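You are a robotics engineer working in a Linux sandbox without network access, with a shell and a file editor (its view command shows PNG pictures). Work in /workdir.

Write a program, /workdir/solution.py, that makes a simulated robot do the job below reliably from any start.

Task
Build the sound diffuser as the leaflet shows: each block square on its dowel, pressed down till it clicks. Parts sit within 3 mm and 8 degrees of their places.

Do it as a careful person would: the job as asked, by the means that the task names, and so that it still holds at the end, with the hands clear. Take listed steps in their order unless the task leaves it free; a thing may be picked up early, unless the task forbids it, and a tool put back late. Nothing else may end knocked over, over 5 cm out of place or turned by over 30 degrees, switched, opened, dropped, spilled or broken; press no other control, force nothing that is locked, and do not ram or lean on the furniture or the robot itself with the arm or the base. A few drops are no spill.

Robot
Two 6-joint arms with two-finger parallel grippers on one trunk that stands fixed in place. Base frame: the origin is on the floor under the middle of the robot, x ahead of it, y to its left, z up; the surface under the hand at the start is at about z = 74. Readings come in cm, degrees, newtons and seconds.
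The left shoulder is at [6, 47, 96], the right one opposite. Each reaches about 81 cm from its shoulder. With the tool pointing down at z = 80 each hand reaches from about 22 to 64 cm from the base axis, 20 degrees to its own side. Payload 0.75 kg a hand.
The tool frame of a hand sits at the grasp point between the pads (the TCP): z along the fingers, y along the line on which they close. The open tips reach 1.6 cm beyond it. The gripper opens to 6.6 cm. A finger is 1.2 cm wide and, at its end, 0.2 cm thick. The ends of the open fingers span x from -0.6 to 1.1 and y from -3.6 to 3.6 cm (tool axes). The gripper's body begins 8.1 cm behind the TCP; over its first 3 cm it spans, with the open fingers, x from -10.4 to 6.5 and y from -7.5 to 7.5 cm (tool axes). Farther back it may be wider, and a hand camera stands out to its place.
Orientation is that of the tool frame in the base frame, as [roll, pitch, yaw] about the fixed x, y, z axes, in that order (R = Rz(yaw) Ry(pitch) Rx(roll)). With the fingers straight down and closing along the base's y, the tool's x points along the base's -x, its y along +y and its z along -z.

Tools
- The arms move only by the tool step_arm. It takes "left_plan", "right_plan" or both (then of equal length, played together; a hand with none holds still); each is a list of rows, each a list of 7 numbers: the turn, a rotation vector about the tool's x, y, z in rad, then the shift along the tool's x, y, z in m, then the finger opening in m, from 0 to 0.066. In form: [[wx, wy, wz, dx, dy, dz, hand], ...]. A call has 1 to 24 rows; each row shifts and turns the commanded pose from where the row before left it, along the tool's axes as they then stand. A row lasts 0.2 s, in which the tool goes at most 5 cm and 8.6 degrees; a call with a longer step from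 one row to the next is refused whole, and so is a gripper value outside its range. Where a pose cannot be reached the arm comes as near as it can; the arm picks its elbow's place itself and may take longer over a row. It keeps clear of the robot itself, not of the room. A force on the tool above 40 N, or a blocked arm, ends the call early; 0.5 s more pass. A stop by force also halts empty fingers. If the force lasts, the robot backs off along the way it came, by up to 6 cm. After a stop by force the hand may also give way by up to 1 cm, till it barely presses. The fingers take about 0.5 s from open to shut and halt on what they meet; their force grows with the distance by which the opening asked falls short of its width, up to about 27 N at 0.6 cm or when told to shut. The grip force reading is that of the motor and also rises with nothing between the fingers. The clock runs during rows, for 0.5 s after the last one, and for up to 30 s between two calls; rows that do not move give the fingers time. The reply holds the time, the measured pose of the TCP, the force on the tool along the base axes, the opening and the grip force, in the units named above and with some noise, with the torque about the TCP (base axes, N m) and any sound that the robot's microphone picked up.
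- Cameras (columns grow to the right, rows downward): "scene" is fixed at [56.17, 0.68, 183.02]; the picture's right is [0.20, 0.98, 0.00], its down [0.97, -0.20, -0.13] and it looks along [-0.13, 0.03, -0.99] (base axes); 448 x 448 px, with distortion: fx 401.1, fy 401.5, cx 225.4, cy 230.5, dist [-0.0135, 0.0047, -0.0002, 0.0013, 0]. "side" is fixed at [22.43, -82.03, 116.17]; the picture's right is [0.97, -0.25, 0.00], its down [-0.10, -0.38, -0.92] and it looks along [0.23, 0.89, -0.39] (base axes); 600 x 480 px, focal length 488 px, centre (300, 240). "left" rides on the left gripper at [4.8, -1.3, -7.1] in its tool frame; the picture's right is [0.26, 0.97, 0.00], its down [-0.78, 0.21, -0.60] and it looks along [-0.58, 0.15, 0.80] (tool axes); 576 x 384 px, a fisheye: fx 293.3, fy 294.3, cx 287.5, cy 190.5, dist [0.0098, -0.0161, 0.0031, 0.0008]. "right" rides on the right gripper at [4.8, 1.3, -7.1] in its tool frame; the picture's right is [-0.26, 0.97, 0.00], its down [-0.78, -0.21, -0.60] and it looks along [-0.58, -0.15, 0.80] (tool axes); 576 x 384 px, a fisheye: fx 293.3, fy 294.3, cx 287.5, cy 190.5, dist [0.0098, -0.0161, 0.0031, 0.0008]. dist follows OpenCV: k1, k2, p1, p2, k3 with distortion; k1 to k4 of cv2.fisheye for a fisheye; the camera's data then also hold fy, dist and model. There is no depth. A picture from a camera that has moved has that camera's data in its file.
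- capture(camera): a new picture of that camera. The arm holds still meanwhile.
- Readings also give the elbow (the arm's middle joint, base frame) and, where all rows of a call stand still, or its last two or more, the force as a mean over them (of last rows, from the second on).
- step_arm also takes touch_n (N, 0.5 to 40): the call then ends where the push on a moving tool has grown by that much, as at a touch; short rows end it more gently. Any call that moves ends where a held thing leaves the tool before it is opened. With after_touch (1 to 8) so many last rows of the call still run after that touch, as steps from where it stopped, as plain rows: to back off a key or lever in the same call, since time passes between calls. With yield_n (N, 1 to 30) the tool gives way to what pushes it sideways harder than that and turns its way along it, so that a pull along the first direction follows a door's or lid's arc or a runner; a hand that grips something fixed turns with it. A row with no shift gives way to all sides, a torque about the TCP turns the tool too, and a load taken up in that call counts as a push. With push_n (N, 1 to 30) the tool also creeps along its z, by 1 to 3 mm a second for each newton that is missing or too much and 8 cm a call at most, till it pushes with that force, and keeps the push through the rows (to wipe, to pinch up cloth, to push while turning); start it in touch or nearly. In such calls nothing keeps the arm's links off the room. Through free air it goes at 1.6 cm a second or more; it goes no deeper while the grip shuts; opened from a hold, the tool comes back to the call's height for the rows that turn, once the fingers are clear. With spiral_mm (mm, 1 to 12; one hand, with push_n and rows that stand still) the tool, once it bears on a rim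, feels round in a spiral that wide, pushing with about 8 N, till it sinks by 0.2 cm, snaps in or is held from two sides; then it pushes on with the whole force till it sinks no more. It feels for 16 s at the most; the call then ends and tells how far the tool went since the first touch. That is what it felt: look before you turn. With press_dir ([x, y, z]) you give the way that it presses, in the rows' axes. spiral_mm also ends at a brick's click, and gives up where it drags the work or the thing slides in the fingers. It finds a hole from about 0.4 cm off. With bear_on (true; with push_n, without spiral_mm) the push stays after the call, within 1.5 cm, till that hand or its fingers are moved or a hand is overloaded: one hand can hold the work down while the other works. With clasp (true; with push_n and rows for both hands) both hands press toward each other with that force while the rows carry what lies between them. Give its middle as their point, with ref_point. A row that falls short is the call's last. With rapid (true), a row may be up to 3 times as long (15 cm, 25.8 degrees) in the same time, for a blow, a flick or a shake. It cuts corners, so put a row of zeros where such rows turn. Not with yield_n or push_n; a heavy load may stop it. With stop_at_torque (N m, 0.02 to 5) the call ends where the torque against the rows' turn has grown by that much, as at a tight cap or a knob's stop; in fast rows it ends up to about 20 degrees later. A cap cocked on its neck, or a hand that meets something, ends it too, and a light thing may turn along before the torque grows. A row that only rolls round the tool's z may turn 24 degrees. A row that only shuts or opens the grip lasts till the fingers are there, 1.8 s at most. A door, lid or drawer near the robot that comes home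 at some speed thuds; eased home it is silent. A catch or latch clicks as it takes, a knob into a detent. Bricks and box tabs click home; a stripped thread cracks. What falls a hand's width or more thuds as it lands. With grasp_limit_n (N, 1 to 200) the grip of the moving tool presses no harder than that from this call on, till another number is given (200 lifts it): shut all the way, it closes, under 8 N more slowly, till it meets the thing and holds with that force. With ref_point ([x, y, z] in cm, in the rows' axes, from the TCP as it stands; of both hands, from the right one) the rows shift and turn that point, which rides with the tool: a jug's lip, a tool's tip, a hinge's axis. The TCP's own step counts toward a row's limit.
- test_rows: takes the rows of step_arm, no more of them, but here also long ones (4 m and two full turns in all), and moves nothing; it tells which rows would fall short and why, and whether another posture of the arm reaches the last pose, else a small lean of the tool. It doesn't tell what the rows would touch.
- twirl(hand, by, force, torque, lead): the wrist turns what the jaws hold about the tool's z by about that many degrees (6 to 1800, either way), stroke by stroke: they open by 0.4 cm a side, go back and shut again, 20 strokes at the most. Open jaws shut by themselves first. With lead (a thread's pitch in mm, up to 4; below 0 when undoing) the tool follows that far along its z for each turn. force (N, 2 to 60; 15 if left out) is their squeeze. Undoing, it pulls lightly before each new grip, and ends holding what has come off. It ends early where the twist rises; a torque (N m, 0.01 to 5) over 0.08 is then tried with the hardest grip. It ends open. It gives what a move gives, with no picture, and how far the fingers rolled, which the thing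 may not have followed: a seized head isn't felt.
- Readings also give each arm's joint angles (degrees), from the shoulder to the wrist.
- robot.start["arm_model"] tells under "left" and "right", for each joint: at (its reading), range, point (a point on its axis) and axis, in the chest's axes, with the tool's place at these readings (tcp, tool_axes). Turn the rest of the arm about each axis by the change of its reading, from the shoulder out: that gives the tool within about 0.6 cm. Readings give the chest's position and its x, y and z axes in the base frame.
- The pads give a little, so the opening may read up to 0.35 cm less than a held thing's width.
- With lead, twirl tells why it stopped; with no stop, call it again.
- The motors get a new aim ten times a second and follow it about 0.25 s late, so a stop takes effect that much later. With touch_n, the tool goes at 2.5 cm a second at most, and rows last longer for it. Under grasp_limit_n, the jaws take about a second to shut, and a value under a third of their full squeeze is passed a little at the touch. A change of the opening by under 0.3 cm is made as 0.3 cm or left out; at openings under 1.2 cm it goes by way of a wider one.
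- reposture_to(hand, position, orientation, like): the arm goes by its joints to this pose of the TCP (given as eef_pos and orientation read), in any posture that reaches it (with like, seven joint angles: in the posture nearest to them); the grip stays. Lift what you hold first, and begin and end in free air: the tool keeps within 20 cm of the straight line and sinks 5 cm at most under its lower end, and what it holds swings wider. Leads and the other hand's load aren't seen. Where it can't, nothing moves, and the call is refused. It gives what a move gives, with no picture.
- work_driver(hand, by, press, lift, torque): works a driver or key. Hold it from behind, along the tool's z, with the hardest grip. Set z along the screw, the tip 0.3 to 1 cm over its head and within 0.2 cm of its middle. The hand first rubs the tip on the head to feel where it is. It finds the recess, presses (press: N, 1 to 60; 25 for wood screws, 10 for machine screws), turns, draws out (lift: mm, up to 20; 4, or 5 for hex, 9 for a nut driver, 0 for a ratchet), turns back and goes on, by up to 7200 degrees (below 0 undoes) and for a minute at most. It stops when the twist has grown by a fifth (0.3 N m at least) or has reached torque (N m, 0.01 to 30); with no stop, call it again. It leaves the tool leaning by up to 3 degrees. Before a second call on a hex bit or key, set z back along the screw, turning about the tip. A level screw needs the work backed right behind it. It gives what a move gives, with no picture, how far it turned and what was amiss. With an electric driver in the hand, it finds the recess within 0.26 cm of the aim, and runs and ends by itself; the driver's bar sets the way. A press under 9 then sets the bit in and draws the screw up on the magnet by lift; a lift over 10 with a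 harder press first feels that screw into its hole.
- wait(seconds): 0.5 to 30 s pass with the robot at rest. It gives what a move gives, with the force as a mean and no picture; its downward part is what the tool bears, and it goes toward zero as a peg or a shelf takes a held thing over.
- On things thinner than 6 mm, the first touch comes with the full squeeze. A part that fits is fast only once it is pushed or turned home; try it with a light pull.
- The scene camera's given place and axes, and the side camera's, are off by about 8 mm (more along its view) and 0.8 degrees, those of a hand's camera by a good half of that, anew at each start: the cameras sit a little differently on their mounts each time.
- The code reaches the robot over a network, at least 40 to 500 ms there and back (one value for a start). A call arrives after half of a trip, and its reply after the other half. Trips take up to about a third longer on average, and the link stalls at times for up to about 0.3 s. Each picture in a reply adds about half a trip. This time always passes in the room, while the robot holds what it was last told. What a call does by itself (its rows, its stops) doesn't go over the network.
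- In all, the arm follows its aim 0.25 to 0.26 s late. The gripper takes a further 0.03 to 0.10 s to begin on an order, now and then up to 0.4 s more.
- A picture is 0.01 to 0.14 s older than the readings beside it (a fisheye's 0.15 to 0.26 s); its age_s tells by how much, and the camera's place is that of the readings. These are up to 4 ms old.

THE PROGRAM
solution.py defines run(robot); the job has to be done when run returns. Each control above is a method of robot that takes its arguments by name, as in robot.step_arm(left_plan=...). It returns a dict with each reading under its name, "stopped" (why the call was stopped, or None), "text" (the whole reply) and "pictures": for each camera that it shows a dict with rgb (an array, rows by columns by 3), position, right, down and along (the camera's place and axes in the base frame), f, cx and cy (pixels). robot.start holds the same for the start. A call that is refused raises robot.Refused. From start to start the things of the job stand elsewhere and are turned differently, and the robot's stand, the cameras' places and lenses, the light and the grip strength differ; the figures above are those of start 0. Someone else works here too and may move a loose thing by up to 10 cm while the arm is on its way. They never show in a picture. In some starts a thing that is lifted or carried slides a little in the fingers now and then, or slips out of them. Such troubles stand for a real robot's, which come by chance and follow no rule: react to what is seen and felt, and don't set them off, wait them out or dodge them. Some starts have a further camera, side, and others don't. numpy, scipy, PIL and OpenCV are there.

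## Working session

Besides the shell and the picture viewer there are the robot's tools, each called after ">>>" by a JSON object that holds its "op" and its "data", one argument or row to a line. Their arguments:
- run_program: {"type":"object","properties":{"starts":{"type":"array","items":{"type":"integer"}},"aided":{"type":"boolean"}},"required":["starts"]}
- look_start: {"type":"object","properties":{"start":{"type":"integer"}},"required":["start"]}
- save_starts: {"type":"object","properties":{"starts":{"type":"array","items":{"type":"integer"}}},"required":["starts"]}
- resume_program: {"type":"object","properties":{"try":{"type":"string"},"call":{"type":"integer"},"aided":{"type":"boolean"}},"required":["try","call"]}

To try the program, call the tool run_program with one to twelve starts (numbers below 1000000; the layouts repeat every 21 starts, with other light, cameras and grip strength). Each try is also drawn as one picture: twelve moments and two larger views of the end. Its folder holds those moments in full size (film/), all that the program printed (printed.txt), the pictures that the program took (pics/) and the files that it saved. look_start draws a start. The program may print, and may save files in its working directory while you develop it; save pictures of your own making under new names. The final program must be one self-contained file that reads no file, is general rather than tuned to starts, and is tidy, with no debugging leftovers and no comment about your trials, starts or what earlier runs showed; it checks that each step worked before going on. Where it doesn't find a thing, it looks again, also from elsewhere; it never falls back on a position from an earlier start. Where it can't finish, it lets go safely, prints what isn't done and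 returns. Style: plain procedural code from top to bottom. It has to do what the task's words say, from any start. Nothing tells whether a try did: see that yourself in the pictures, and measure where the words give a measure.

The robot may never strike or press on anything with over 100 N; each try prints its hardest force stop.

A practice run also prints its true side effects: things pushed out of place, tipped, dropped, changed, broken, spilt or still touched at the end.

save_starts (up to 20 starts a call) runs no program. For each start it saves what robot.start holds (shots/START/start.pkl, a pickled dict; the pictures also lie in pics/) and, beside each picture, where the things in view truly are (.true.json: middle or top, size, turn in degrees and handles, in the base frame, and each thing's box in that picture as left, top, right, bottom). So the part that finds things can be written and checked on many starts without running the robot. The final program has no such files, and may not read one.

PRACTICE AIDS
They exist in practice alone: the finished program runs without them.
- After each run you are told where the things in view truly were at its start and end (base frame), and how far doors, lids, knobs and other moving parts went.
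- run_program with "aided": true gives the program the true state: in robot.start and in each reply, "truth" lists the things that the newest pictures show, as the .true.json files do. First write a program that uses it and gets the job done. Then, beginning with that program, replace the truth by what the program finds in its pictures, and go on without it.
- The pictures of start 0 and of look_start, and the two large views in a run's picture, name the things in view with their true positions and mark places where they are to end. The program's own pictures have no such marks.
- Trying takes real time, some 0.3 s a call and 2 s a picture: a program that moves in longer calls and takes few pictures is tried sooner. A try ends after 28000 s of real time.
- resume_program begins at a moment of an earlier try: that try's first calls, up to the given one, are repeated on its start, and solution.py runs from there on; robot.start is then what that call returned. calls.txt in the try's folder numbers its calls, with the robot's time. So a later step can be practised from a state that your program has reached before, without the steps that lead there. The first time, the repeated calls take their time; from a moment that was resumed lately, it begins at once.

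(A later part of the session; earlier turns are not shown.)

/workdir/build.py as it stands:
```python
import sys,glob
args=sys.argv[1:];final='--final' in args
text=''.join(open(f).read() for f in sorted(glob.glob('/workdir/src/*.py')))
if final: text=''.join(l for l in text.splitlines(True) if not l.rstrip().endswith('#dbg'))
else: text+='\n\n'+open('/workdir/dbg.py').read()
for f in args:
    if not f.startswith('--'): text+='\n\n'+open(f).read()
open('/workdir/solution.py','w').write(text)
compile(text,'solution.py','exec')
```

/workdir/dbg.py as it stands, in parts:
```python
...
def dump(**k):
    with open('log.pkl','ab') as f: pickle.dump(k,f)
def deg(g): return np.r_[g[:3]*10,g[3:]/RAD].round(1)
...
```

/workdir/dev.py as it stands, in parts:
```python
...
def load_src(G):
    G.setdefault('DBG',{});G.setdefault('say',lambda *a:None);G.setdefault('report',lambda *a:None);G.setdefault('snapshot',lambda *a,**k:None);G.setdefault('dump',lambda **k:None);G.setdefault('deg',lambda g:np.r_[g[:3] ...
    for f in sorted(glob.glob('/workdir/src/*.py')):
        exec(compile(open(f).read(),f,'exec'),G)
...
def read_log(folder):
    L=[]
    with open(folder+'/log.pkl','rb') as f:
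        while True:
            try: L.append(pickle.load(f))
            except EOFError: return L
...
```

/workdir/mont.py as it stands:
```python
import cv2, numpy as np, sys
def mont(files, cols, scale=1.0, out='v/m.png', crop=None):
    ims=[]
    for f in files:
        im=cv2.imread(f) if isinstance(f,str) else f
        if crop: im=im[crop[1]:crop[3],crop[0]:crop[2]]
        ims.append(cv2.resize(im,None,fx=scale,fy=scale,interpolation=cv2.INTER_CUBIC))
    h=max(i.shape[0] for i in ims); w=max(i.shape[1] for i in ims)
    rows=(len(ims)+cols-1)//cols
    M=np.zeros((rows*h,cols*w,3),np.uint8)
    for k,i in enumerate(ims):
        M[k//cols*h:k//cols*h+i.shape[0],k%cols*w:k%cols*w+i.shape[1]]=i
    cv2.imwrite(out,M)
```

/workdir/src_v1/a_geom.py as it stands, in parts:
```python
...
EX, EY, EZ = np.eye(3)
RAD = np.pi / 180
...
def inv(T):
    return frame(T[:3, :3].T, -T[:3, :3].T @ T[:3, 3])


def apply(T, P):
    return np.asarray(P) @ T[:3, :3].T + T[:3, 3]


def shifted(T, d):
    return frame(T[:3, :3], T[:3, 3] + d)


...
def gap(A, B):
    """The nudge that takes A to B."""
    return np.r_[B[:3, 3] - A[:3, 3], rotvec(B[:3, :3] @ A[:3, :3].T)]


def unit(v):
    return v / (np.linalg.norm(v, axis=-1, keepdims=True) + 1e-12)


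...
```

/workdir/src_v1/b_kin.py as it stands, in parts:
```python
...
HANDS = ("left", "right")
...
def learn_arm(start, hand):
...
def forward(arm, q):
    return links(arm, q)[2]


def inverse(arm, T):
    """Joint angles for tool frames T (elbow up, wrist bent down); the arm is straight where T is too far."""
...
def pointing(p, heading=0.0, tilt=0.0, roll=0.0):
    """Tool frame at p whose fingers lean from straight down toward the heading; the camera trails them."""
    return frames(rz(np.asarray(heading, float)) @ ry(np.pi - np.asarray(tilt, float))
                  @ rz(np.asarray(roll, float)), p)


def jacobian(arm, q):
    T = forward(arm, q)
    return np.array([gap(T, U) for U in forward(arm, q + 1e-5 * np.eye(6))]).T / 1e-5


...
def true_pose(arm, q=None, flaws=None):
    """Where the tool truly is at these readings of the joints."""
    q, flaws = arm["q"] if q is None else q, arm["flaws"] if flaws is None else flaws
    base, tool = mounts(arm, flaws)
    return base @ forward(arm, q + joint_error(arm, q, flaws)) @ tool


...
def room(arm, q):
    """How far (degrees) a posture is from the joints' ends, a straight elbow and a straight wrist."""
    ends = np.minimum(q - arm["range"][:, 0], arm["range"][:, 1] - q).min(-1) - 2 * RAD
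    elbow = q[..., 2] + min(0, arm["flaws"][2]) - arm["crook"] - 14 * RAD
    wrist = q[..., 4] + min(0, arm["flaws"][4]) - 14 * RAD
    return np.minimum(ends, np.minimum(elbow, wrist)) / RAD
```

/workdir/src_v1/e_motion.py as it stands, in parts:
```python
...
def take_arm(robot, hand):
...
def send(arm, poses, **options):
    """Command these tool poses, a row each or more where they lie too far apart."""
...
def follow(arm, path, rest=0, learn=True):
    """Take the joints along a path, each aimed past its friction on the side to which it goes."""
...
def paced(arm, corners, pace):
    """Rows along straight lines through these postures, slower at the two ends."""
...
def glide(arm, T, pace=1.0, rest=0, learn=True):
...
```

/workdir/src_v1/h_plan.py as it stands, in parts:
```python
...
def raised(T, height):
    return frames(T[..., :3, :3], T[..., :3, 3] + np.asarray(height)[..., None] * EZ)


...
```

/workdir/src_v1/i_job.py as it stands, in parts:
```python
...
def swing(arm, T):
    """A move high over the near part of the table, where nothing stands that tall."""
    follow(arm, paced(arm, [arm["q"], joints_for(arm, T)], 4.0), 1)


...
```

View /workdir/v/a.png

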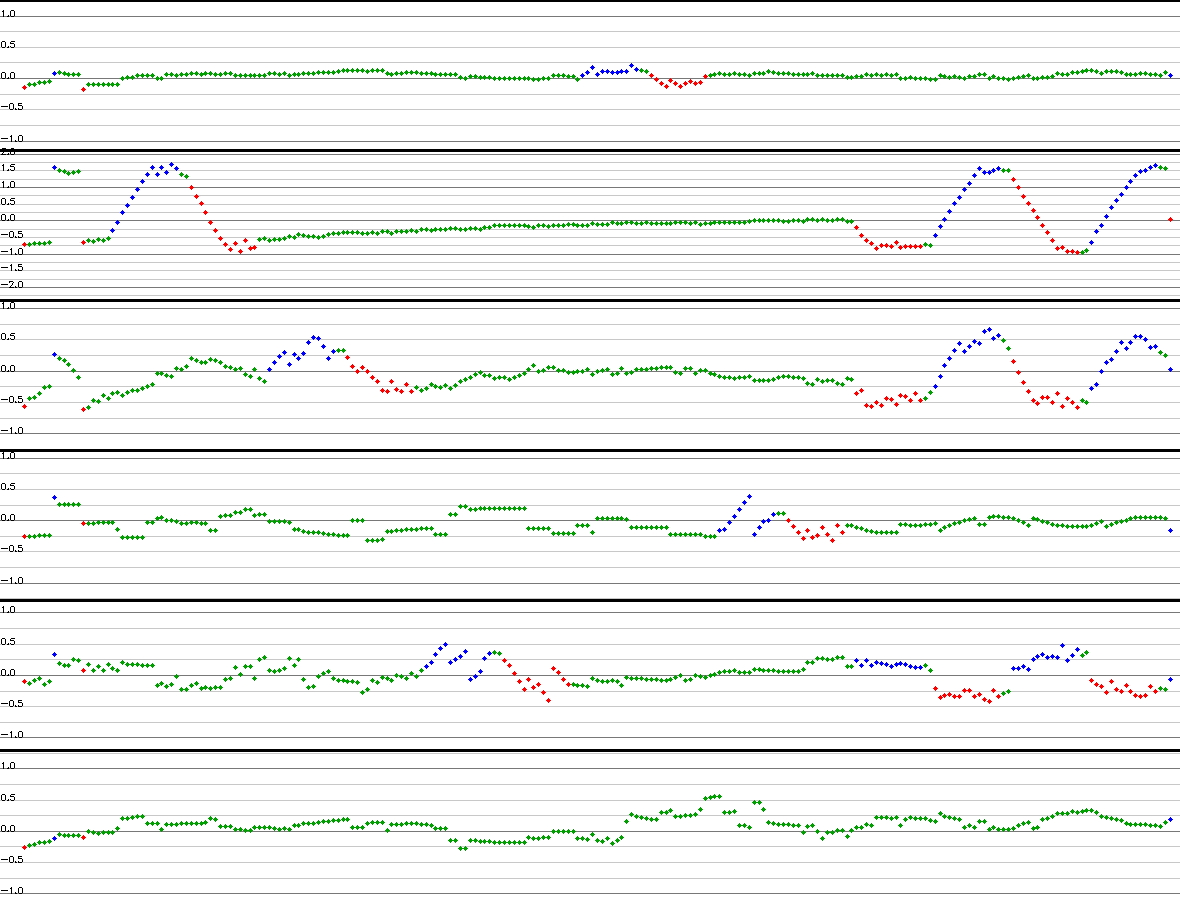

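```bash
cd /workdir; cat > t32.py <<'EOF'
from dev import *
import sys
load_src(globals())
F=sys.argv[1];L=pickle.load(open(F+'/e8.pkl','rb'));s=pickle.load(open('shots/0/start.pkl','rb'));arm=learn_arm(s,'left')
a,b=int(sys.argv[2]),int(sys.argv[3])
for k in range(a,b):
    t,_,c,q,clock,f=L[k];print(k,t.ljust(4),'%.1f'%clock,'dc',(c-L[k-1][2])/RAD,'dq',(q-L[k-1][3])/RAD,'err',deg(gap(forward(arm,c),forward(arm,q))))
EOF
python3 t32.py runs/014_start102 19 50; python3 t32.py runs/014_start102 170 206
```

```text
19 j1   27.1 dc [ 0.   -0.25  0.    0.    0.    0.  ] dq [ 0.01 -0.02  0.08  0.   -0.05  0.01] err [ 2.1 -0.8  4.2 -0.4 -0.4  0.1]
20 j1   28.0 dc [ 0.   -0.25  0.    0.    0.    0.  ] dq [-0.    0.01  0.02 -0.12 -0.03  0.06] err [ 2.  -0.3  2.  -0.1 -0.3  0.1]
21 j1   28.9 dc [ 0.   -0.25  0.    0.    0.    0.  ] dq [ 0.1   0.04 -0.05 -0.12  0.12  0.16] err [ 1.4 -0.3 -0.   0.2 -0.1  0.1]
22 j1   29.8 dc [ 0.   -0.25  0.    0.    0.    0.  ] dq [ 0.01 -0.04  0.06 -0.   -0.02  0.01] err [ 1.  -0.  -2.   0.4  0.1  0.1]
23 j1   30.8 dc [ 0.   -0.25  0.    0.    0.    0.  ] dq [ 0.01 -0.01  0.02 -0.   -0.01  0.01] err [ 0.7  0.2 -4.   0.5  0.3  0.1]
24 j1   31.7 dc [ 0.   -0.25  0.    0.    0.    0.  ] dq [ 0.02 -0.    0.   -0.   -0.    0.02] err [ 0.4  0.3 -6.   0.7  0.4  0.1]
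25 j1   32.7 dc [ 0.   -0.25  0.    0.    0.    0.  ] dq [-0.   -0.02  0.04  0.   -0.01 -0.  ] err [ 0.1  0.6 -8.   0.9  0.6  0.1]
26 j1   33.6 dc [ 0.   -0.25  0.    0.    0.    0.  ] dq [ 0.01 -0.04  0.03  0.23  0.   -0.11] err [-0.7  0.3 -9.8  0.9  0.9  0.1]
27 j1   34.6 dc [ 0.   -0.25  0.    0.    0.    0.  ] dq [-0.   -0.03  0.03  0.    0.   -0.  ] err [ -1.    0.5 -11.7   1.1   1.1   0.1]
28 j1   35.5 dc [ 0.   -0.25  0.    0.    0.    0.  ] dq [-0.05 -0.47  0.18  0.07 -0.32  0.01] err [ -0.6   0.4 -10.8   0.8   0.9   0.1]
29 j1   36.4 dc [ 0.   -0.25  0.    0.    0.    0.  ] dq [ 0.   -0.03  0.    0.01  0.03 -0.1 ] err [ -0.9   0.6 -12.6   0.9   1.1   0. ]
30 j1   37.4 dc [ 0.   -0.25  0.    0.    0.    0.  ] dq [ 0.06 -0.41 -0.03 -0.05 -0.05  0.08] err [ -0.7  -0.1 -11.1   0.8   0.9   0. ]
31 j1   38.3 dc [ 0.   -0.25  0.    0.    0.    0.  ] dq [ 0.   -0.02 -0.02 -0.    0.03  0.  ] err [ -0.8   0.1 -12.9   1.    1.1   0. ]
32 j1   39.2 dc [ 0.   -0.25  0.    0.    0.    0.  ] dq [-0.01 -0.35  0.13 -0.01  0.13 -0.  ] err [ -1.5   0.8 -12.8   1.1   1.2   0. ]
33 j1w  40.5 dc [0. 0. 0. 0. 0. 0.] dq [ 0.01 -0.2  -0.01 -0.03 -0.19  0.01] err [ -0.8   0.2 -11.1   0.8   0.9   0. ]
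34 j1w  41.7 dc [0. 0. 0. 0. 0. 0.] dq [ 0.01 -0.04  0.05 -0.   -0.01  0.01] err [ -1.    0.3 -11.    0.8   0.9   0. ]
35 j1   42.6 dc [0.   0.25 0.   0.   0.   0.  ] dq [ 0.   -0.08  0.11  0.01  0.06  0.  ] err [-1.4  0.7 -9.   0.7  0.8  0. ]
36 j1   43.6 dc [0.   0.25 0.   0.   0.   0.  ] dq [ 0.   -0.02 -0.02 -0.    0.03  0.  ] err [-1.3  0.5 -6.8  0.6  0.6  0. ]
37 j1   44.5 dc [0.   0.25 0.   0.   0.   0.  ] dq [-0.    0.02 -0.05 -0.01 -0.08 -0.  ] err [-0.7  0.1 -4.7  0.3  0.3  0. ]
38 j1   45.5 dc [0.   0.25 0.   0.   0.   0.  ] dq [ 0.01 -0.02  0.01 -0.    0.01  0.01] err [-0.6 -0.1 -2.6  0.1  0.1  0. ]
39 j1   46.4 dc [0.   0.25 0.   0.   0.   0.  ] dq [-0.   -0.03  0.05 -0.12 -0.01  0.06] err [-0.3  0.1 -0.6  0.1 -0.1  0.1]
40 j1   47.3 dc [0.   0.25 0.   0.   0.   0.  ] dq [-0.01  0.01 -0.02  0.    0.01 -0.01] err [-0.  -0.   1.4 -0.1 -0.3  0.1]
41 j1   48.2 dc [0.   0.25 0.   0.   0.   0.  ] dq [ 0.    0.01 -0.03  0.23  0.01 -0.12] err [-0.2 -0.8  3.5 -0.4 -0.4  0. ]
42 j1   49.2 dc [0.   0.25 0.   0.   0.   0.  ] dq [ 0.01  0.05 -0.07  0.    0.12  0.01] err [-0.1 -1.   5.4 -0.5 -0.5  0. ]
43 j1   50.1 dc [0.   0.25 0.   0.   0.   0.  ] dq [ 0.01  0.1  -0.02  0.01  0.02  0.  ] err [-0.  -1.2  6.7 -0.7 -0.6  0. ]
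44 j1   51.0 dc [0.   0.25 0.   0.   0.   0.  ] dq [-0.03  0.45 -0.03  0.05  0.18 -0.05] err [-0.4 -0.7  5.2 -0.4 -0.3  0. ]
45 j1   52.0 dc [0.   0.25 0.   0.   0.   0.  ] dq [ 0.   -0.01  0.02 -0.01 -0.11  0.  ] err [-0.  -1.1  7.1 -0.7 -0.6  0. ]
46 j1   52.9 dc [0.   0.25 0.   0.   0.   0.  ] dq [-0.01  0.58 -0.1   0.05  0.13 -0.03] err [-0.2 -1.   5.  -0.5 -0.3  0. ]
47 j1   53.9 dc [0.   0.25 0.   0.   0.   0.  ] dq [ 0.    0.03 -0.03 -0.   -0.    0.  ] err [ 0.2 -1.3  6.9 -0.6 -0.5  0. ]
48 j1   54.8 dc [0.   0.25 0.   0.   0.   0.  ] dq [ 0.01  0.27  0.11 -0.1  -0.18  0.06] err [ 0.3 -1.2  6.2 -0.6 -0.5  0. ]
49 j1w  56.0 dc [0. 0. 0. 0. 0. 0.] dq [-0.01  0.25 -0.15  0.03  0.3  -0.01] err [-0.1 -0.9  4.9 -0.4 -0.2  0. ]
170 j3w  174.2 dc [0. 0. 0. 0. 0. 0.] dq [-0.    0.01 -0.02 -0.01  0.    0.1 ] err [ 0.3 -0.1  0.7  0.1 -0.  -0. ]
171 v    175.1 dc [-0.    0.21  0.19  0.01 -0.4  -0.01] dq [ 0.02  0.03 -0.04 -0.02 -0.3   0.03] err [ 1.1 -1.   3.2 -0.1 -0.3 -0. ]
172 v    176.1 dc [ 0.    0.21  0.19  0.01 -0.4  -0.01] dq [-0.01 -0.04  0.23 -0.01 -0.49 -0.01] err [ 1.5 -1.2  5.  -0.3 -0.5 -0. ]
173 v    177.0 dc [ 0.    0.22  0.18  0.01 -0.4  -0.01] dq [ 0.04  0.08 -0.06 -0.02 -0.32  0.05] err [ 2.3 -2.3  7.3 -0.5 -0.7 -0. ]
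174 v    177.9 dc [ 0.    0.22  0.18  0.01 -0.4  -0.02] dq [-0.02  0.1   0.17 -0.   -0.47 -0.03] err [ 2.8 -2.5  8.3 -0.6 -0.9 -0. ]
175 v    178.9 dc [ 0.    0.22  0.18  0.01 -0.4  -0.02] dq [ 0.01  0.1   0.24 -0.01 -0.35  0.11] err [ 2.5 -2.3  8.9 -0.6 -0.9  0.1]
176 v    179.8 dc [ 0.    0.22  0.17  0.01 -0.4  -0.02] dq [-0.01  0.31  0.12  0.01 -0.43 -0.02] err [ 2.8 -2.5  8.5 -0.6 -0.9  0.1]
177 v    180.8 dc [ 0.    0.23  0.17  0.01 -0.39 -0.02] dq [ 0.01  0.22  0.28  0.01 -0.4  -0.  ] err [ 2.3 -2.2  8.  -0.6 -0.8  0.1]
178 v    181.7 dc [ 0.    0.23  0.16  0.01 -0.39 -0.02] dq [-0.02  0.19  0.15  0.   -0.44 -0.04] err [ 2.7 -2.3  8.4 -0.6 -0.9  0.1]
179 v    182.6 dc [ 0.    0.23  0.16  0.01 -0.39 -0.02] dq [ 0.02  0.36  0.09  0.01 -0.35  0.  ] err [ 2.7 -2.5  7.7 -0.6 -0.8  0.1]
180 v    183.6 dc [ 0.    0.24  0.16  0.01 -0.39 -0.02] dq [-0.06  0.07  0.31  0.14 -0.38 -0.15] err [ 2.3 -2.   8.3 -0.7 -0.8  0.1]
181 v    184.5 dc [ 0.    0.24  0.15  0.01 -0.39 -0.02] dq [-0.    0.28  0.12 -0.   -0.41  0.09] err [ 2.5 -2.1  8.1 -0.7 -0.8  0.2]
182 v    185.4 dc [ 0.    0.24  0.15  0.01 -0.39 -0.02] dq [ 0.02  0.24  0.08 -0.   -0.43  0.01] err [ 2.8 -2.6  8.4 -0.7 -0.8  0.2]
183 v    186.3 dc [ 0.    0.24  0.14  0.01 -0.39 -0.02] dq [-0.02  0.23  0.26  0.02 -0.4  -0.04] err [ 2.4 -2.1  7.9 -0.7 -0.8  0.2]
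184 v    187.3 dc [ 0.    0.25  0.14  0.01 -0.39 -0.02] dq [-0.01  0.26  0.03  0.   -0.39 -0.02] err [ 3.  -2.5  8.3 -0.7 -0.8  0.2]
185 vw   188.5 dc [0. 0. 0. 0. 0. 0.] dq [0.   0.04 0.03 0.01 0.03 0.  ] err [ 2.7 -2.3  7.8 -0.7 -0.8  0.2]
186 vw   189.8 dc [0. 0. 0. 0. 0. 0.] dq [-0.02 -0.02  0.09  0.   -0.08 -0.02] err [ 2.6 -2.   7.5 -0.7 -0.8  0.2]
187 v    190.7 dc [ 0.   -0.25 -0.14 -0.01  0.39  0.02] dq [-0.    0.05 -0.05  0.01  0.1  -0.  ] err [ 2.5 -1.9  4.8 -0.6 -0.7  0.2]
188 v    191.6 dc [ 0.   -0.24 -0.14 -0.01  0.39  0.02] dq [ 0.08  0.04  0.03 -0.11  0.24  0.15] err [ 1.5 -1.4  1.8 -0.3 -0.5  0.2]
189 v    192.6 dc [ 0.   -0.24 -0.15 -0.01  0.39  0.02] dq [-0.03 -0.04  0.01  0.03  0.42 -0.03] err [ 0.5 -0.3 -0.6 -0.1 -0.2  0.2]
190 v    193.5 dc [ 0.   -0.24 -0.15 -0.01  0.39  0.02] dq [-0.    0.02 -0.03  0.03  0.41 -0.  ] err [-0.5  0.5 -3.2  0.2  0.1  0.2]
191 v    194.4 dc [ 0.   -0.24 -0.16 -0.01  0.39  0.02] dq [ 0.   -0.02 -0.03  0.02  0.35  0.  ] err [-1.3  1.1 -5.5  0.4  0.3  0.2]
192 v    195.3 dc [ 0.   -0.23 -0.16 -0.01  0.39  0.02] dq [-0.01 -0.05 -0.05  0.02  0.4  -0.01] err [-2.   1.8 -7.5  0.6  0.6  0.2]
193 v    196.3 dc [ 0.   -0.23 -0.16 -0.01  0.39  0.02] dq [-0.02  0.01 -0.29  0.02  0.48 -0.11] err [-1.9  1.8 -8.8  0.7  0.7  0.1]
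194 v    197.2 dc [ 0.   -0.23 -0.17 -0.01  0.39  0.02] dq [ 0.04 -0.03 -0.08  0.01  0.41  0.05] err [ -2.8   2.1 -10.8   0.9   1.    0.1]
195 v    198.2 dc [ 0.   -0.22 -0.17 -0.01  0.4   0.02] dq [-0.01  0.   -0.1   0.01  0.3  -0.01] err [ -3.1   2.4 -12.9   1.    1.1   0.1]
196 v    199.1 dc [ 0.   -0.22 -0.18 -0.01  0.4   0.02] dq [ 0.03 -0.02 -0.2  -0.11  0.42  0.1 ] err [ -3.2   2.6 -14.4   1.2   1.2   0.1]
197 v    200.0 dc [ 0.   -0.22 -0.18 -0.01  0.4   0.02] dq [ 0.01 -0.34  0.02 -0.01  0.32  0.02] err [ -3.7   3.  -14.4   1.2   1.2   0.1]
198 v    201.0 dc [ 0.   -0.22 -0.18 -0.01  0.4   0.01] dq [-0.06 -0.22 -0.15  0.12  0.37 -0.12] err [ -3.6   3.1 -14.5   1.1   1.3   0.1]
199 v    202.1 dc [ 0.   -0.21 -0.19 -0.01  0.4   0.01] dq [ 0.04 -0.14 -0.34 -0.01  0.58  0.05] err [ -3.6   2.7 -14.4   1.2   1.4   0.1]
200 v    203.0 dc [ 0.   -0.21 -0.19 -0.01  0.4   0.01] dq [-0.04 -0.17 -0.13 -0.    0.3  -0.03] err [ -3.4   2.9 -15.    1.2   1.4   0.1]
201 vw   204.3 dc [0. 0. 0. 0. 0. 0.] dq [-0.   -0.04 -0.09 -0.01  0.04  0.  ] err [ -3.    2.6 -14.2   1.1   1.3   0.1]
202 vw   205.5 dc [0. 0. 0. 0. 0. 0.] dq [-0.   -0.01 -0.13 -0.01  0.04  0.  ] err [ -2.5   2.2 -13.5   1.1   1.2   0.1]
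203 v    206.6 dc [ 0.    0.21  0.19  0.01 -0.4  -0.01] dq [ 0.   -0.05 -0.02 -0.01 -0.03  0.01] err [ -2.3   2.  -10.5   1.    1.1   0.1]
204 v    207.8 dc [ 0.    0.21  0.19  0.01 -0.4  -0.01] dq [ 0.03 -0.01  0.01 -0.03 -0.4   0.03] err [-1.4  1.  -7.9  0.7  0.8  0.1]
205 v    208.9 dc [ 0.    0.22  0.18  0.01 -0.4  -0.01] dq [ 0.01 -0.06  0.03 -0.03 -0.37  0.01] err [-0.5  0.2 -5.   0.5  0.5  0.1]
```

```bash
cd /workdir; cat > t33.py <<'EOF'
from dev import *
import sys,itertools
load_src(globals())
for F in sys.argv[1:]:
  L=pickle.load(open(F+'/e8.pkl','rb'))
  for j in (0,3,4,2,1):
    I=[k for k in range(len(L)) if L[k][0]=='j%d'%j]
    for part in np.array_split(I,2): print(j,' '.join('%d'%round((L[k][3]-L[k-1][3])[j]/RAD*100) for k in part))
EOF
python3 t33.py runs/014_*; python3 t32.py runs/014_start105 406 470 | cut -c1-12,55-
```

```text
0 0 -1 1 -18 -1 -6 -7 -6 -4 -6 4 -12 -1 0 0 0 17 1 1 12 9 2 8 16
0 -3 1 2 -5 -11 -2 -15 -12 -2 -6 -1 -2 -2 7 -1 -2 -4 1 3 6 17 7 1 20
3 0 -9 0 0 2 0 0 -70 0 1 -9 0 0 0 0 1 22 0 13 23 -1 0 33 0
3 -1 -1 0 41 -73 -1 -2 1 -65 0 0 -1 -1 0 0 -14 127 -21 0 0 20 0 -15 16
4 -2 -4 2 -1 -2 -39 -5 -5 -2 -55 -5 -2 11 -2 0 1 -2 -2 -2 26 -2 14 -2 -3 61 3 0 1
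4 -4 -5 7 -2 -1 -60 -5 -5 0 1 -14 -2 -2 -58 -2 -2 2 -4 9 62 1 2 -2 0 -2 -2 88 2
2 8 -1 -2 -7 -30 4 -18 -5 6 -5 -12 -25 -32 -1 1 -3 5 18 6 3 5 -1 11 28 -1 9 23 2
2 1 -6 1 -27 -12 -5 -16 -8 -8 4 -25 -24 -17 -5 -5 -3 14 -5 1 7 17 -2 41 20 11 -4 9 1
1 -2 1 4 -4 -1 0 -2 -4 -3 -47 -3 -41 -2 -35 -8 -2 2 -2 -3 1 1 5 10 45 -1 58 3 27
1 -2 -6 -15 -32 -40 -2 -36 -18 -32 -29 -18 -19 -27 -38 -5 0 4 -2 1 -6 -1 6 1 13 47 17 4 30
0 0 -3 -1 -5 -9 -6 3 0 -8 0 -15 -3 -1 0 -1 1 6 2 10 8 8 0 1 0
0 0 -4 4 -6 2 -13 -6 -13 -9 -7 -9 -6 0 4 -1 1 17 1 20 -4 -4 6 2 13
3 -23 0 0 0 -23 0 0 -21 -1 -23 1 2 -1 0 0 0 34 0 0 0 33 1 0 22
3 -1 -1 -1 54 -15 -53 -8 0 0 0 1 -88 26 8 12 0 -1 33 1 -3 -2 27 -34 25
4 -3 -2 13 2 -31 -2 -2 0 -38 0 -2 -12 1 0 0 1 -23 -3 9 13 -3 10 -1 32 15 13 -1 20
4 11 -4 2 -51 -1 -6 -2 0 -17 12 -2 -2 -75 -3 -3 2 44 13 -2 -2 -2 43 0 0 7 -2 -3 14
2 -11 2 -18 1 -4 -4 -30 7 -6 -12 0 -7 -9 -14 -7 2 -4 3 6 34 -7 20 -6 33 3 7 20 5
2 -6 1 -2 -16 -9 -7 -36 -2 -8 -16 -5 -21 -15 -26 -2 6 11 15 12 11 17 4 26 9 6 5 8 -3
1 2 -3 5 -2 3 -6 -1 0 -6 -28 -29 -27 -30 -16 -4 -3 -5 0 -3 -1 4 1 2 36 31 31 7 37
1 -1 -14 -40 -23 -14 -22 -41 -26 -22 -18 -39 -13 -40 -16 -3 -3 -3 3 0 -2 6 0 0 26 28 11 36 6
406 v    385] dq [-0.04  0.   -0.    0.2  -0.12 -0.24] err [ 0.2 -0.8  1.5 -0.4  0.2 -0.1]
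407 v    386] dq [ 0.02  0.    0.14 -0.25 -0.33  0.32] err [ 0.4 -1.   3.8 -0.5  0.  -0. ]
408 v    387] dq [-0.01 -0.    0.23 -0.11 -0.44  0.12] err [ 0.5 -1.1  5.7 -0.7 -0.1 -0. ]
409 v    388] dq [ 0.05  0.01  0.26 -0.51 -0.32  0.62] err [ 0.4 -0.9  7.2 -0.7 -0.3  0.1]
410 v    388] dq [-0.03  0.16  0.07  0.1  -0.35 -0.12] err [ 0.8 -1.3  8.3 -0.8 -0.3  0. ]
411 v    389] dq [-0.    0.    0.42 -0.2  -0.41  0.22] err [ 0.2 -0.8  8.7 -0.8 -0.3  0. ]
412 v    390] dq [-0.01  0.33  0.07 -0.18 -0.39  0.2 ] err [ 0.8 -1.2  8.3 -0.8 -0.3  0. ]
413 v    391] dq [ 0.02  0.11  0.26 -0.07 -0.37  0.05] err [ 0.4 -1.4  8.7 -0.8 -0.3 -0.1]
414 v    392] dq [-0.    0.22  0.19 -0.42 -0.49  0.45] err [ 0.9 -1.5  8.9 -0.9 -0.4 -0. ]
415 v    393] dq [-0.01  0.42  0.1  -0.42 -0.38  0.46] err [ 1.6 -1.5  7.5 -0.8 -0.4  0.1]
416 v    394] dq [ 0.01  0.05  0.34 -0.08 -0.39  0.04] err [ 1.  -1.4  8.  -0.8 -0.4 -0. ]
417 v    395] dq [-0.03  0.28  0.08 -0.09 -0.24  0.13] err [ 1.3 -1.3  7.6 -0.7 -0.3  0. ]
418 v    395] dq [ 0.03  0.19  0.2  -0.25 -0.46  0.33] err [ 1.3 -1.7  7.9 -0.8 -0.3  0. ]
419 v    396] dq [-0.03  0.27  0.01 -0.13 -0.28  0.13] err [ 1.9 -1.9  8.2 -0.8 -0.3  0. ]
420 vw   397 0.08 -0.05 -0.09  0.06] err [ 1.8 -1.8  7.7 -0.8 -0.3  0. ]
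421 vw   399 0.02 -0.09  0.07  0.08] err [ 1.5 -1.8  7.3 -0.7 -0.3  0. ]
422 v    399] dq [-0.   -0.    0.06 -0.04 -0.06  0.04] err [ 1.4 -1.7  4.5 -0.7 -0.3  0. ]
423 v    400] dq [ 0.01  0.    0.02 -0.04  0.35  0.16] err [ 0.8 -0.9  1.1 -0.5  0.   0.2]
424 v    401] dq [-0.02  0.05 -0.07  0.46  0.39 -0.58] err [ 0.1 -0.5 -2.5 -0.3  0.3  0.1]
425 v    402] dq [ 0.05 -0.02  0.06  0.1   0.26 -0.16] err [-0.9 -0.2 -5.8 -0.   0.6  0. ]
426 v    403] dq [-0.06 -0.06  0.02  0.24  0.37 -0.22] err [-1.4  0.9 -8.7  0.2  0.8  0.1]
427 v    404] dq [-0.03 -0.01 -0.03  0.47  0.32 -0.56] err [ -2.1   1.3 -11.8   0.3   1.1  -0. ]
428 v    405] dq [ 0.01  0.05 -0.45  0.1   0.63 -0.05] err [ -1.6   1.2 -13.    0.5   1.3   0.1]
429 v    405] dq [-0.01 -0.02 -0.36  0.4   0.47 -0.44] err [ -1.4   0.8 -13.9   0.5   1.4   0.1]
430 v    406] dq [ 0.   -0.04 -0.06  0.16  0.17 -0.27] err [ -1.6   0.8 -16.    0.6   1.5  -0. ]
431 v    407] dq [ 0.02 -0.03 -0.09  0.09  0.25 -0.04] err [ -1.9   0.8 -18.1   0.7   1.6  -0. ]
432 v    408] dq [ 0.01 -0.02 -0.32  0.03  0.66 -0.  ] err [ -1.9   1.2 -19.6   0.9   1.8   0.1]
433 v    409] dq [ 0.01 -0.05 -0.29  0.25  0.4  -0.37] err [ -1.8   0.9 -20.5   1.    1.9   0. ]
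434 v    410] dq [-0.02 -0.19 -0.17  0.18  0.34 -0.21] err [ -1.8   1.1 -20.7   1.    1.9   0. ]
435 v    411] dq [ 0.01 -0.24 -0.19  0.05  0.44 -0.01] err [ -1.9   1.4 -20.4   1.    1.9   0.1]
436 vw   412-0.11  0.1   0.04 -0.08] err [ -1.6   1.2 -19.4   0.9   1.8   0.1]
437 vw   413 0.04 -0.24 -0.05  0.28] err [ -1.7   1.  -18.7   0.8   1.7   0.2]
438 v    414] dq [-0.03  0.02 -0.08  0.2  -0.07 -0.24] err [ -1.4   0.6 -15.8   0.7   1.6   0.1]
439 v    415] dq [-0.02 -0.07  0.02 -0.23 -0.4   0.17] err [ -0.4   0.2 -11.8   0.5   1.2   0.1]
440 v    416] dq [ 0.02 -0.02  0.05 -0.24 -0.44  0.3 ] err [ 0.3 -0.5 -8.4  0.2  0.9  0.1]
441 v    417] dq [-0.   -0.02  0.24  0.   -0.45 -0.06] err [ 0.2 -0.8 -6.4  0.1  0.7 -0. ]
442 v    418] dq [-0.02 -0.01  0.39 -0.26 -0.44  0.37] err [-0.1 -0.2 -5.5  0.   0.7  0.1]
443 v    419] dq [-0.01 -0.02  0.21 -0.06 -0.28  0.11] err [-0.3 -0.1 -3.7 -0.1  0.6  0.1]
444 v    420] dq [ 0.02 -0.    0.12 -0.13 -0.33  0.14] err [-0.2 -0.5 -1.3 -0.2  0.5  0. ]
445 v    421] dq [-0.01 -0.01  0.41 -0.46 -0.62  0.44] err [-0.2 -0.1 -0.1 -0.3  0.2  0. ]
446 v    422] dq [ 0.    0.    0.12 -0.26 -0.31  0.32] err [ 0.1 -0.2  2.3 -0.4  0.1  0.1]
447 v    423] dq [ 0.04  0.01  0.29 -0.3  -0.41  0.3 ] err [-0.3 -0.3  3.6 -0.5 -0.1  0.1]
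448 v    424] dq [-0.    0.04  0.2  -0.11 -0.33  0.16] err [-0.4 -0.3  5.  -0.6 -0.1  0.1]
449 v    426] dq [ 0.01  0.06  0.04 -0.28 -0.29  0.34] err [ 0.1 -0.6  7.3 -0.7 -0.3  0.1]
450 v    427] dq [ 0.02  0.    0.39 -0.25 -0.47  0.32] err [-0.5 -0.4  8.1 -0.8 -0.3  0.1]
451 v    428] dq [ 0.    0.15  0.29 -0.36 -0.45  0.31] err [-0.6 -0.2  8.2 -0.8 -0.4  0.1]
452 vw   429 0.1  -0.08 -0.1   0.09] err [-0.8 -0.1  7.7 -0.8 -0.4  0.1]
453 vw   430-0.06  0.31  0.11 -0.36] err [-0.8 -0.   7.4 -0.7 -0.3  0. ]
454 v    431] dq [ 0.03  0.02  0.07 -0.26 -0.06  0.34] err [-0.9  0.1  4.4 -0.7 -0.3  0.1]
455 v    432] dq [ 0.02  0.07 -0.04  0.34  0.42 -0.3 ] err [-1.8  0.5  0.5 -0.5  0.1  0.1]
456 v    433] dq [ 0.   -0.1   0.1   0.29  0.32 -0.3 ] err [-2.9  1.2 -2.5 -0.3  0.4  0.1]
457 v    434] dq [ 0.02  0.07 -0.18 -0.08  0.54  0.09] err [-3.1  1.8 -5.6  0.   0.7  0.3]
458 v    435] dq [-0.01  0.01 -0.14  0.44  0.29 -0.57] err [-3.4  1.7 -8.   0.2  0.8  0.1]
459 v    436] dq [-0.01  0.02 -0.43  0.23  0.49 -0.3 ] err [-2.7  1.4 -8.8  0.2  0.9  0.1]
460 v    437] dq [ 0.01 -0.03 -0.08  0.12  0.23 -0.08] err [ -2.9   1.5 -11.    0.3   1.    0.1]
461 v    438] dq [-0.02  0.   -0.4   0.64  0.58 -0.71] err [ -2.9   1.1 -12.2   0.4   1.3   0. ]
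462 v    439] dq [ 0.03 -0.01 -0.4   0.02  0.43  0.03] err [ -2.3   0.6 -12.7   0.4   1.3   0.1]
463 v    441] dq [-0.02  0.   -0.13  0.27  0.31 -0.34] err [ -2.5   0.8 -15.1   0.5   1.4   0.1]
464 v    442] dq [ 0.01 -0.12 -0.19  0.11  0.4  -0.16] err [ -2.6   0.9 -15.9   0.6   1.5   0.1]
465 v    443] dq [ 0.01  0.02 -0.07  0.04  0.36 -0.06] err [ -3.    1.4 -18.9   0.8   1.7   0.1]
466 v    444] dq [-0.01 -0.01 -0.48  0.23  0.47 -0.27] err [ -2.2   0.9 -19.    0.8   1.7   0.1]
467 v    445] dq [-0.   -0.07 -0.34  0.18  0.4  -0.2 ] err [ -1.8   0.6 -19.3   0.8   1.7   0.1]
468 vw   446-0.22  0.08  0.18 -0.09] err [ -1.4   0.3 -18.5   0.8   1.7   0.1]
469 vw   447 0.01  0.05 -0.03 -0.02] err [ -1.4   0.2 -17.8   0.7   1.6   0.1]
```

```bash
cd /workdir; python3 t25.py runs/013_*
```

```text
start100 Lc@22[-0.5 0.5|-22]+ Rc@28[0.4 0.1|1]-----+ Rc@41[1.0 0.1|0]-+ Lc@49[0.7 -0.4|0]+ Lo@58[-0.4 0.2|-43]+ Lo@64[-0.4 -0.5|-54]+ Lo@70[-0.6 -0.3|-54]-+ Ro@80[-0.2 0.1|-53]+ Rt@92[-0.7 0.8|-64]+ Lt@107[-0.8 1.0|-12]-+ Rt@127[0.9 0.0|-56]------+ Rt@166[-0.9 0.2|-44]+ Lb@178[-1.1 0.9|-43]-+ Lb@188[-0.9 0.2|-43]+
start101 Lc@15[-0.7 -0.5|-35]+ Rc@26[-0.9 -0.0|-11]--+ Rc@37[-0.3 -0.1|-11]+ Lc@46[-0.5 -1.0|0]+ Ro@52[-0.6 -0.5|-52]+ Lo@58[0.6 -0.9|54]+ Ro@64[0.3 0.1|53]----+ Lo@86[-0.1 -0.3|-44]+ Lt@96[-0.0 0.7|-64]+ Rt@105[0.1 1.3|54]+ Lt@121[-0.7 -0.5|-42]+ Rt@140[-0.6 0.8|-46]+ Lb@156[-1.6 0.7|-44]+ Rb@172[-0.7 -0.6|-55]+ Lb@188[0.3 0.8|-43]+
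start102 Lc@16[0.8 -0.0|-12]+ Rc@25[-0.9 -0.9|-34]-----+ Lc@46[0.2 -1.2|0]+ Lc@57[1.2 -0.1|1]----+ Lo@73[-1.0 0.2|-45]+ Ro@84[0.2 0.4|34]+ Lo@90[0.1 0.7|44]+ Lo@103[0.2 0.6|-43]-+ Lt@119[-0.8 -0.0|-45]+ Lt@132[-0.5 0.9|0]--+ Lt@143[0.5 0.2|64]+ Lt@160[-0.9 -0.5|-46]+ Lb@180[-1.4 0.2|-45]+ Lb@195[-2.2 -0.6|45]--+ Lb@210[0.2 -0.6|-44]+
start103 Lc@16[-0.5 -0.4|-11]+ Lc@24[-1.3 0.2|0]+ Lc@30[-0.8 -0.6|-21]+ Lc@42[-0.0 0.7|0]+ Lo@58[-1.3 0.7|-24]--+ Lo@79[-1.5 1.2|-44]--+ Lo@94[-0.6 0.2|-44]+ Lo@110[0.1 -0.3|-44]+ Lt@120[-1.9 0.0|-53]+ Lt@130[1.6 -0.0|-65]+ Lt@144[0.3 -0.5|-12]+ Lt@173[0.2 0.1|-1]+ Lb@184[-1.5 -0.1|-42]-+ Lb@196[0.7 0.1|-55]+ Lb@206[0.7 -1.5|-63]---+
start104 Rc@16[-0.8 -0.8|-43]---+ Lc@27[1.0 0.7|0]+ Rc@34[-0.1 -0.6|0]+ Rc@40[-0.4 -0.5|0]+ Lo@47[-1.8 0.2|-46]+ Ro@59[-0.4 0.6|-53]--+ Ro@74[-0.5 -0.1|-43]+ Ro@88[-0.1 1.2|-55]+ Lt@100[-0.5 0.2|-54]--+ Rt@114[-1.3 0.5|-47]----+ Rt@143[-0.2 -0.1|-53]+ Rt@157[0.0 -1.2|-54]+ Lb@170[-1.1 0.0|-43]+ Rb@185[-0.4 -0.3|-43]----+ Lb@219[-0.3 0.6|28]+
start105 Rc@14[-0.6 -0.5|-23]---+ Lc@26[-0.1 0.1|-21]----+ Rc@41[-0.5 0.0|-10]+ Lc@52[-1.1 0.0|-24]+ Lo@61[-1.2 0.6|-44]+ Lo@67[0.1 0.2|-65]+ Lo@82[-0.4 -0.3|-43]+ Lo@95[-0.9 0.5|-43]+ Rt@111[0.1 0.3|44]-------+ Lt@135[-0.4 0.2|-44]+ Rt@151[-0.5 -0.1|-43]+ Lt@164[0.8 1.2|-45]---+ Rb@201[0.1 0.3|-44]----+ Lb@235[-0.8 -0.5|-12]+ Rb@252[0.5 0.3|-55]+
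start106 Rc@20[-0.4 0.0|-11]+ Lc@27[-0.5 0.7|1]---+ Rc@38[-0.3 0.2|0]-+ Rc@45[-0.3 0.1|0]+ Lo@60[-0.8 -0.5|-44]+ Lo@66[-1.4 0.2|-55]------+ Ro@91[-0.8 -0.1|-46]+ Lo@107[-0.0 -1.0|33]+ Lt@118[-1.1 0.7|54]+ Rt@133[0.3 -0.0|-44]-+ Rt@149[-1.2 0.5|-45]+ Rt@169[0.7 1.0|-41]+ Lb@181[-0.8 -0.4|-41]+ Rb@201[0.4 1.4|-44]+ Rb@217[-1.1 0.0|-44]+
start107 Lc@16[-1.0 -0.1|-24]-+ Lc@25[-1.6 0.3|-22]----+ Rc@39[-0.0 0.1|23]----+ Lc@60[-1.3 -0.2|-22]+ Lo@68[-2.0 0.7|-43]+ Ro@80[-0.4 0.3|-44]---+ Lo@96[-1.2 0.1|36]+ Lo@109[-0.4 0.5|-44]-+ Lt@120[-0.4 -0.0|-41]+ Lt@134[-1.0 0.7|-11]---+ Lt@152[-0.3 -0.5|-12]-+ Lt@162[-0.3 0.3|-64]+ Lb@174[0.6 0.1|35]-+ Lb@192[-0.4 -0.3|-44]+ Lb@208[-0.2 -0.2|-45]+
start108 Lc@15[-0.4 0.5|-22]+ Rc@22[0.2 -0.4|-10]+ Rc@28[-2.4 0.7|-24]+ Lc@35[-1.6 -0.0|-34]-+ Lo@68[-1.7 1.3|-43]+ Ro@91[-0.0 -0.1|0]-+ Lo@103[-1.1 1.1|-43]+ Ro@115[-0.8 -0.3|54]+ Rt@131[-0.9 0.5|-10]+ Lt@139[0.9 -0.6|54]+ Lt@152[-0.3 1.0|-40]+ Rt@166[1.1 1.1|-45]-+ Rb@184[-0.6 -0.2|-43]+ Lb@200[0.4 -0.2|-43]+ Lb@218[0.1 0.4|-44]+
start109 Lc@23[-0.7 0.3|-22]+ Lc@29[-0.6 -0.6|-22]+ Rc@38[1.3 -0.3|-23]--+ Lc@55[0.5 0.9|1]+ Lo@129[-1.1 0.5|-44]---+ Ro@142[0.6 -0.8|-44]+
mean [ -0.36   0.11   0.15   0.55 -22.88   5.66] std [ 0.96  0.63  0.59  0.5  32.03  2.71] 256
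```

```bash
cd /workdir; cat > t34.py <<'EOF'
from dev import *
import sys,re
load_src(globals())
P=[]
for F in sorted(glob.glob('runs/013_*')):
    L=[l for l in read_log(F) if l['what']=='look'];seen=set()
    for l in L:
        a=l['arm']
        if a.get('held') and a['held']['number'] not in seen and not a['held']['askew']:
            H=l['rig']@a['held']['hold'];foot=apply(H,-EZ*a['held']['half'][2]);b=apply(inv(l['things'][0]['T']),foot)
            if abs(b[:2]).max()<7 and b[2]<2.7:
                seen.add(a['held']['number']);T=forward(a,a['q']);T=raised(T,max(0,88-T[2,3]))
                if room(dict(a,flaws=np.zeros(36)),inverse(a,np.array([T,raised(T,3)]))).min()>1: P.append((a['name'],inverse(a,T).round(3).tolist(),apply(a['held']['hold'],-EZ*a['held']['half'][2]).round(1).tolist()))
print(len(P));rng=np.random.default_rng(0)
S=[P[i] for i in rng.permutation(len(P))];S=[p for p in S if p[0]=='left'][:7]+[p for p in S if p[0]=='right'][:7]
open('postures.py','w').write('POSTURES=%r\n'%S)
EOF
python3 t34.py; cat postures.py | cut -c1-400
cat > e9.py <<'EOF'
def run(robot):
    arms={h:take_arm(robot,h) for h in HANDS};rng=np.random.default_rng(1);log=[];last=None
    for a in arms.values(): swing(a,pointing([26,50*np.sign(a['shoulder'][1]),105]))
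    for hand,q,foot in POSTURES:
        arm=arms[hand];T=forward(arm,np.array(q))
        if last and last is not arm: swing(last,pointing([26,50*np.sign(last['shoulder'][1]),105]))
        last=arm
        swing(arm,pointing([40,20*np.sign(arm['shoulder'][1]),103]))
        follow(arm,paced(arm,[arm['q'],inverse(arm,raised(T,3))],3.0),1)
        for mode in rng.permutation(list('ACDEF')):
            glide(arm,raised(T,3),.7,1);glide(arm,raised(T,2),.7,0);G=T;errs=[];step=.35 if mode=='F' else .25
            for k in range(int(2/step+.5)):
                z=2-(k+1)*step
                if abs(z+step-1)<.15:
                    robot.capture(camera=hand);time.sleep(1.0);G=shifted(T,rng.normal(size=3)*[.07,.07,0])
                miss=(apply(true_pose(arm),foot)-apply(G,foot))*[1,1,0]
                if mode=='A': glide(arm,raised(G,z),.7,0)
                else:
                    aim=shifted(arm['aim'],-step*EZ-miss*(0.8 if mode=='E' else .55))
                    if mode in 'DEF':
                        qa=inverse(arm,aim);need=-miss@jacobian(arm,arm['q'])[:3,0]/np.sum(jacobian(arm,arm['q'])[:3,0]**2)
                        lead=qa[0]+arm['droop'][0]-arm['q'][0]
                        if abs(need)>.04*RAD and lead*np.sign(need)<.5*arm['friction'][0]+abs(need)*.55:
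                            qa[0]=arm['q'][0]-arm['droop'][0]+np.sign(need)*.5*arm['friction'][0]+need*.55;aim=forward(arm,qa)
                    send(arm,[aim])
                e=apply(true_pose(arm),foot)-apply(raised(G,z),foot);t=unit(jacobian(arm,arm['q'])[:3,0])
                errs.append(np.r_[z,e@np.cross(t,EZ),e@t,e[2],np.linalg.norm(gap(true_pose(arm),G)[3:5])/RAD])
            log.append((hand,mode,np.array(errs)))
    pickle.dump(log,open('e9.pkl','wb'))
EOF
python3 build.py postures.py e9.py
```

```text
140
POSTURES=[('left', [0.403, 0.538, 1.644, 1.042, 0.918, -1.859], [5.8, -0.1, 6.2]), ('left', [0.694, 0.65, 1.219, 0.182, 1.134, -0.985], [1.0, 0.0, 4.4]), ('left', [0.774, 0.407, 1.843, -1.102, 0.552, 1.609], [1.7, 0.0, 2.5]), ('left', [1.083, 0.79, 1.346, -1.291, 1.126, 2.031], [4.1, -0.0, 2.6]), ('left', [1.022, 0.453, 1.776, -1.075, 0.775, 1.8], [4.2, -0.0, 4.3]), ('left', [1.05, 0.594, 1.75, -1
```

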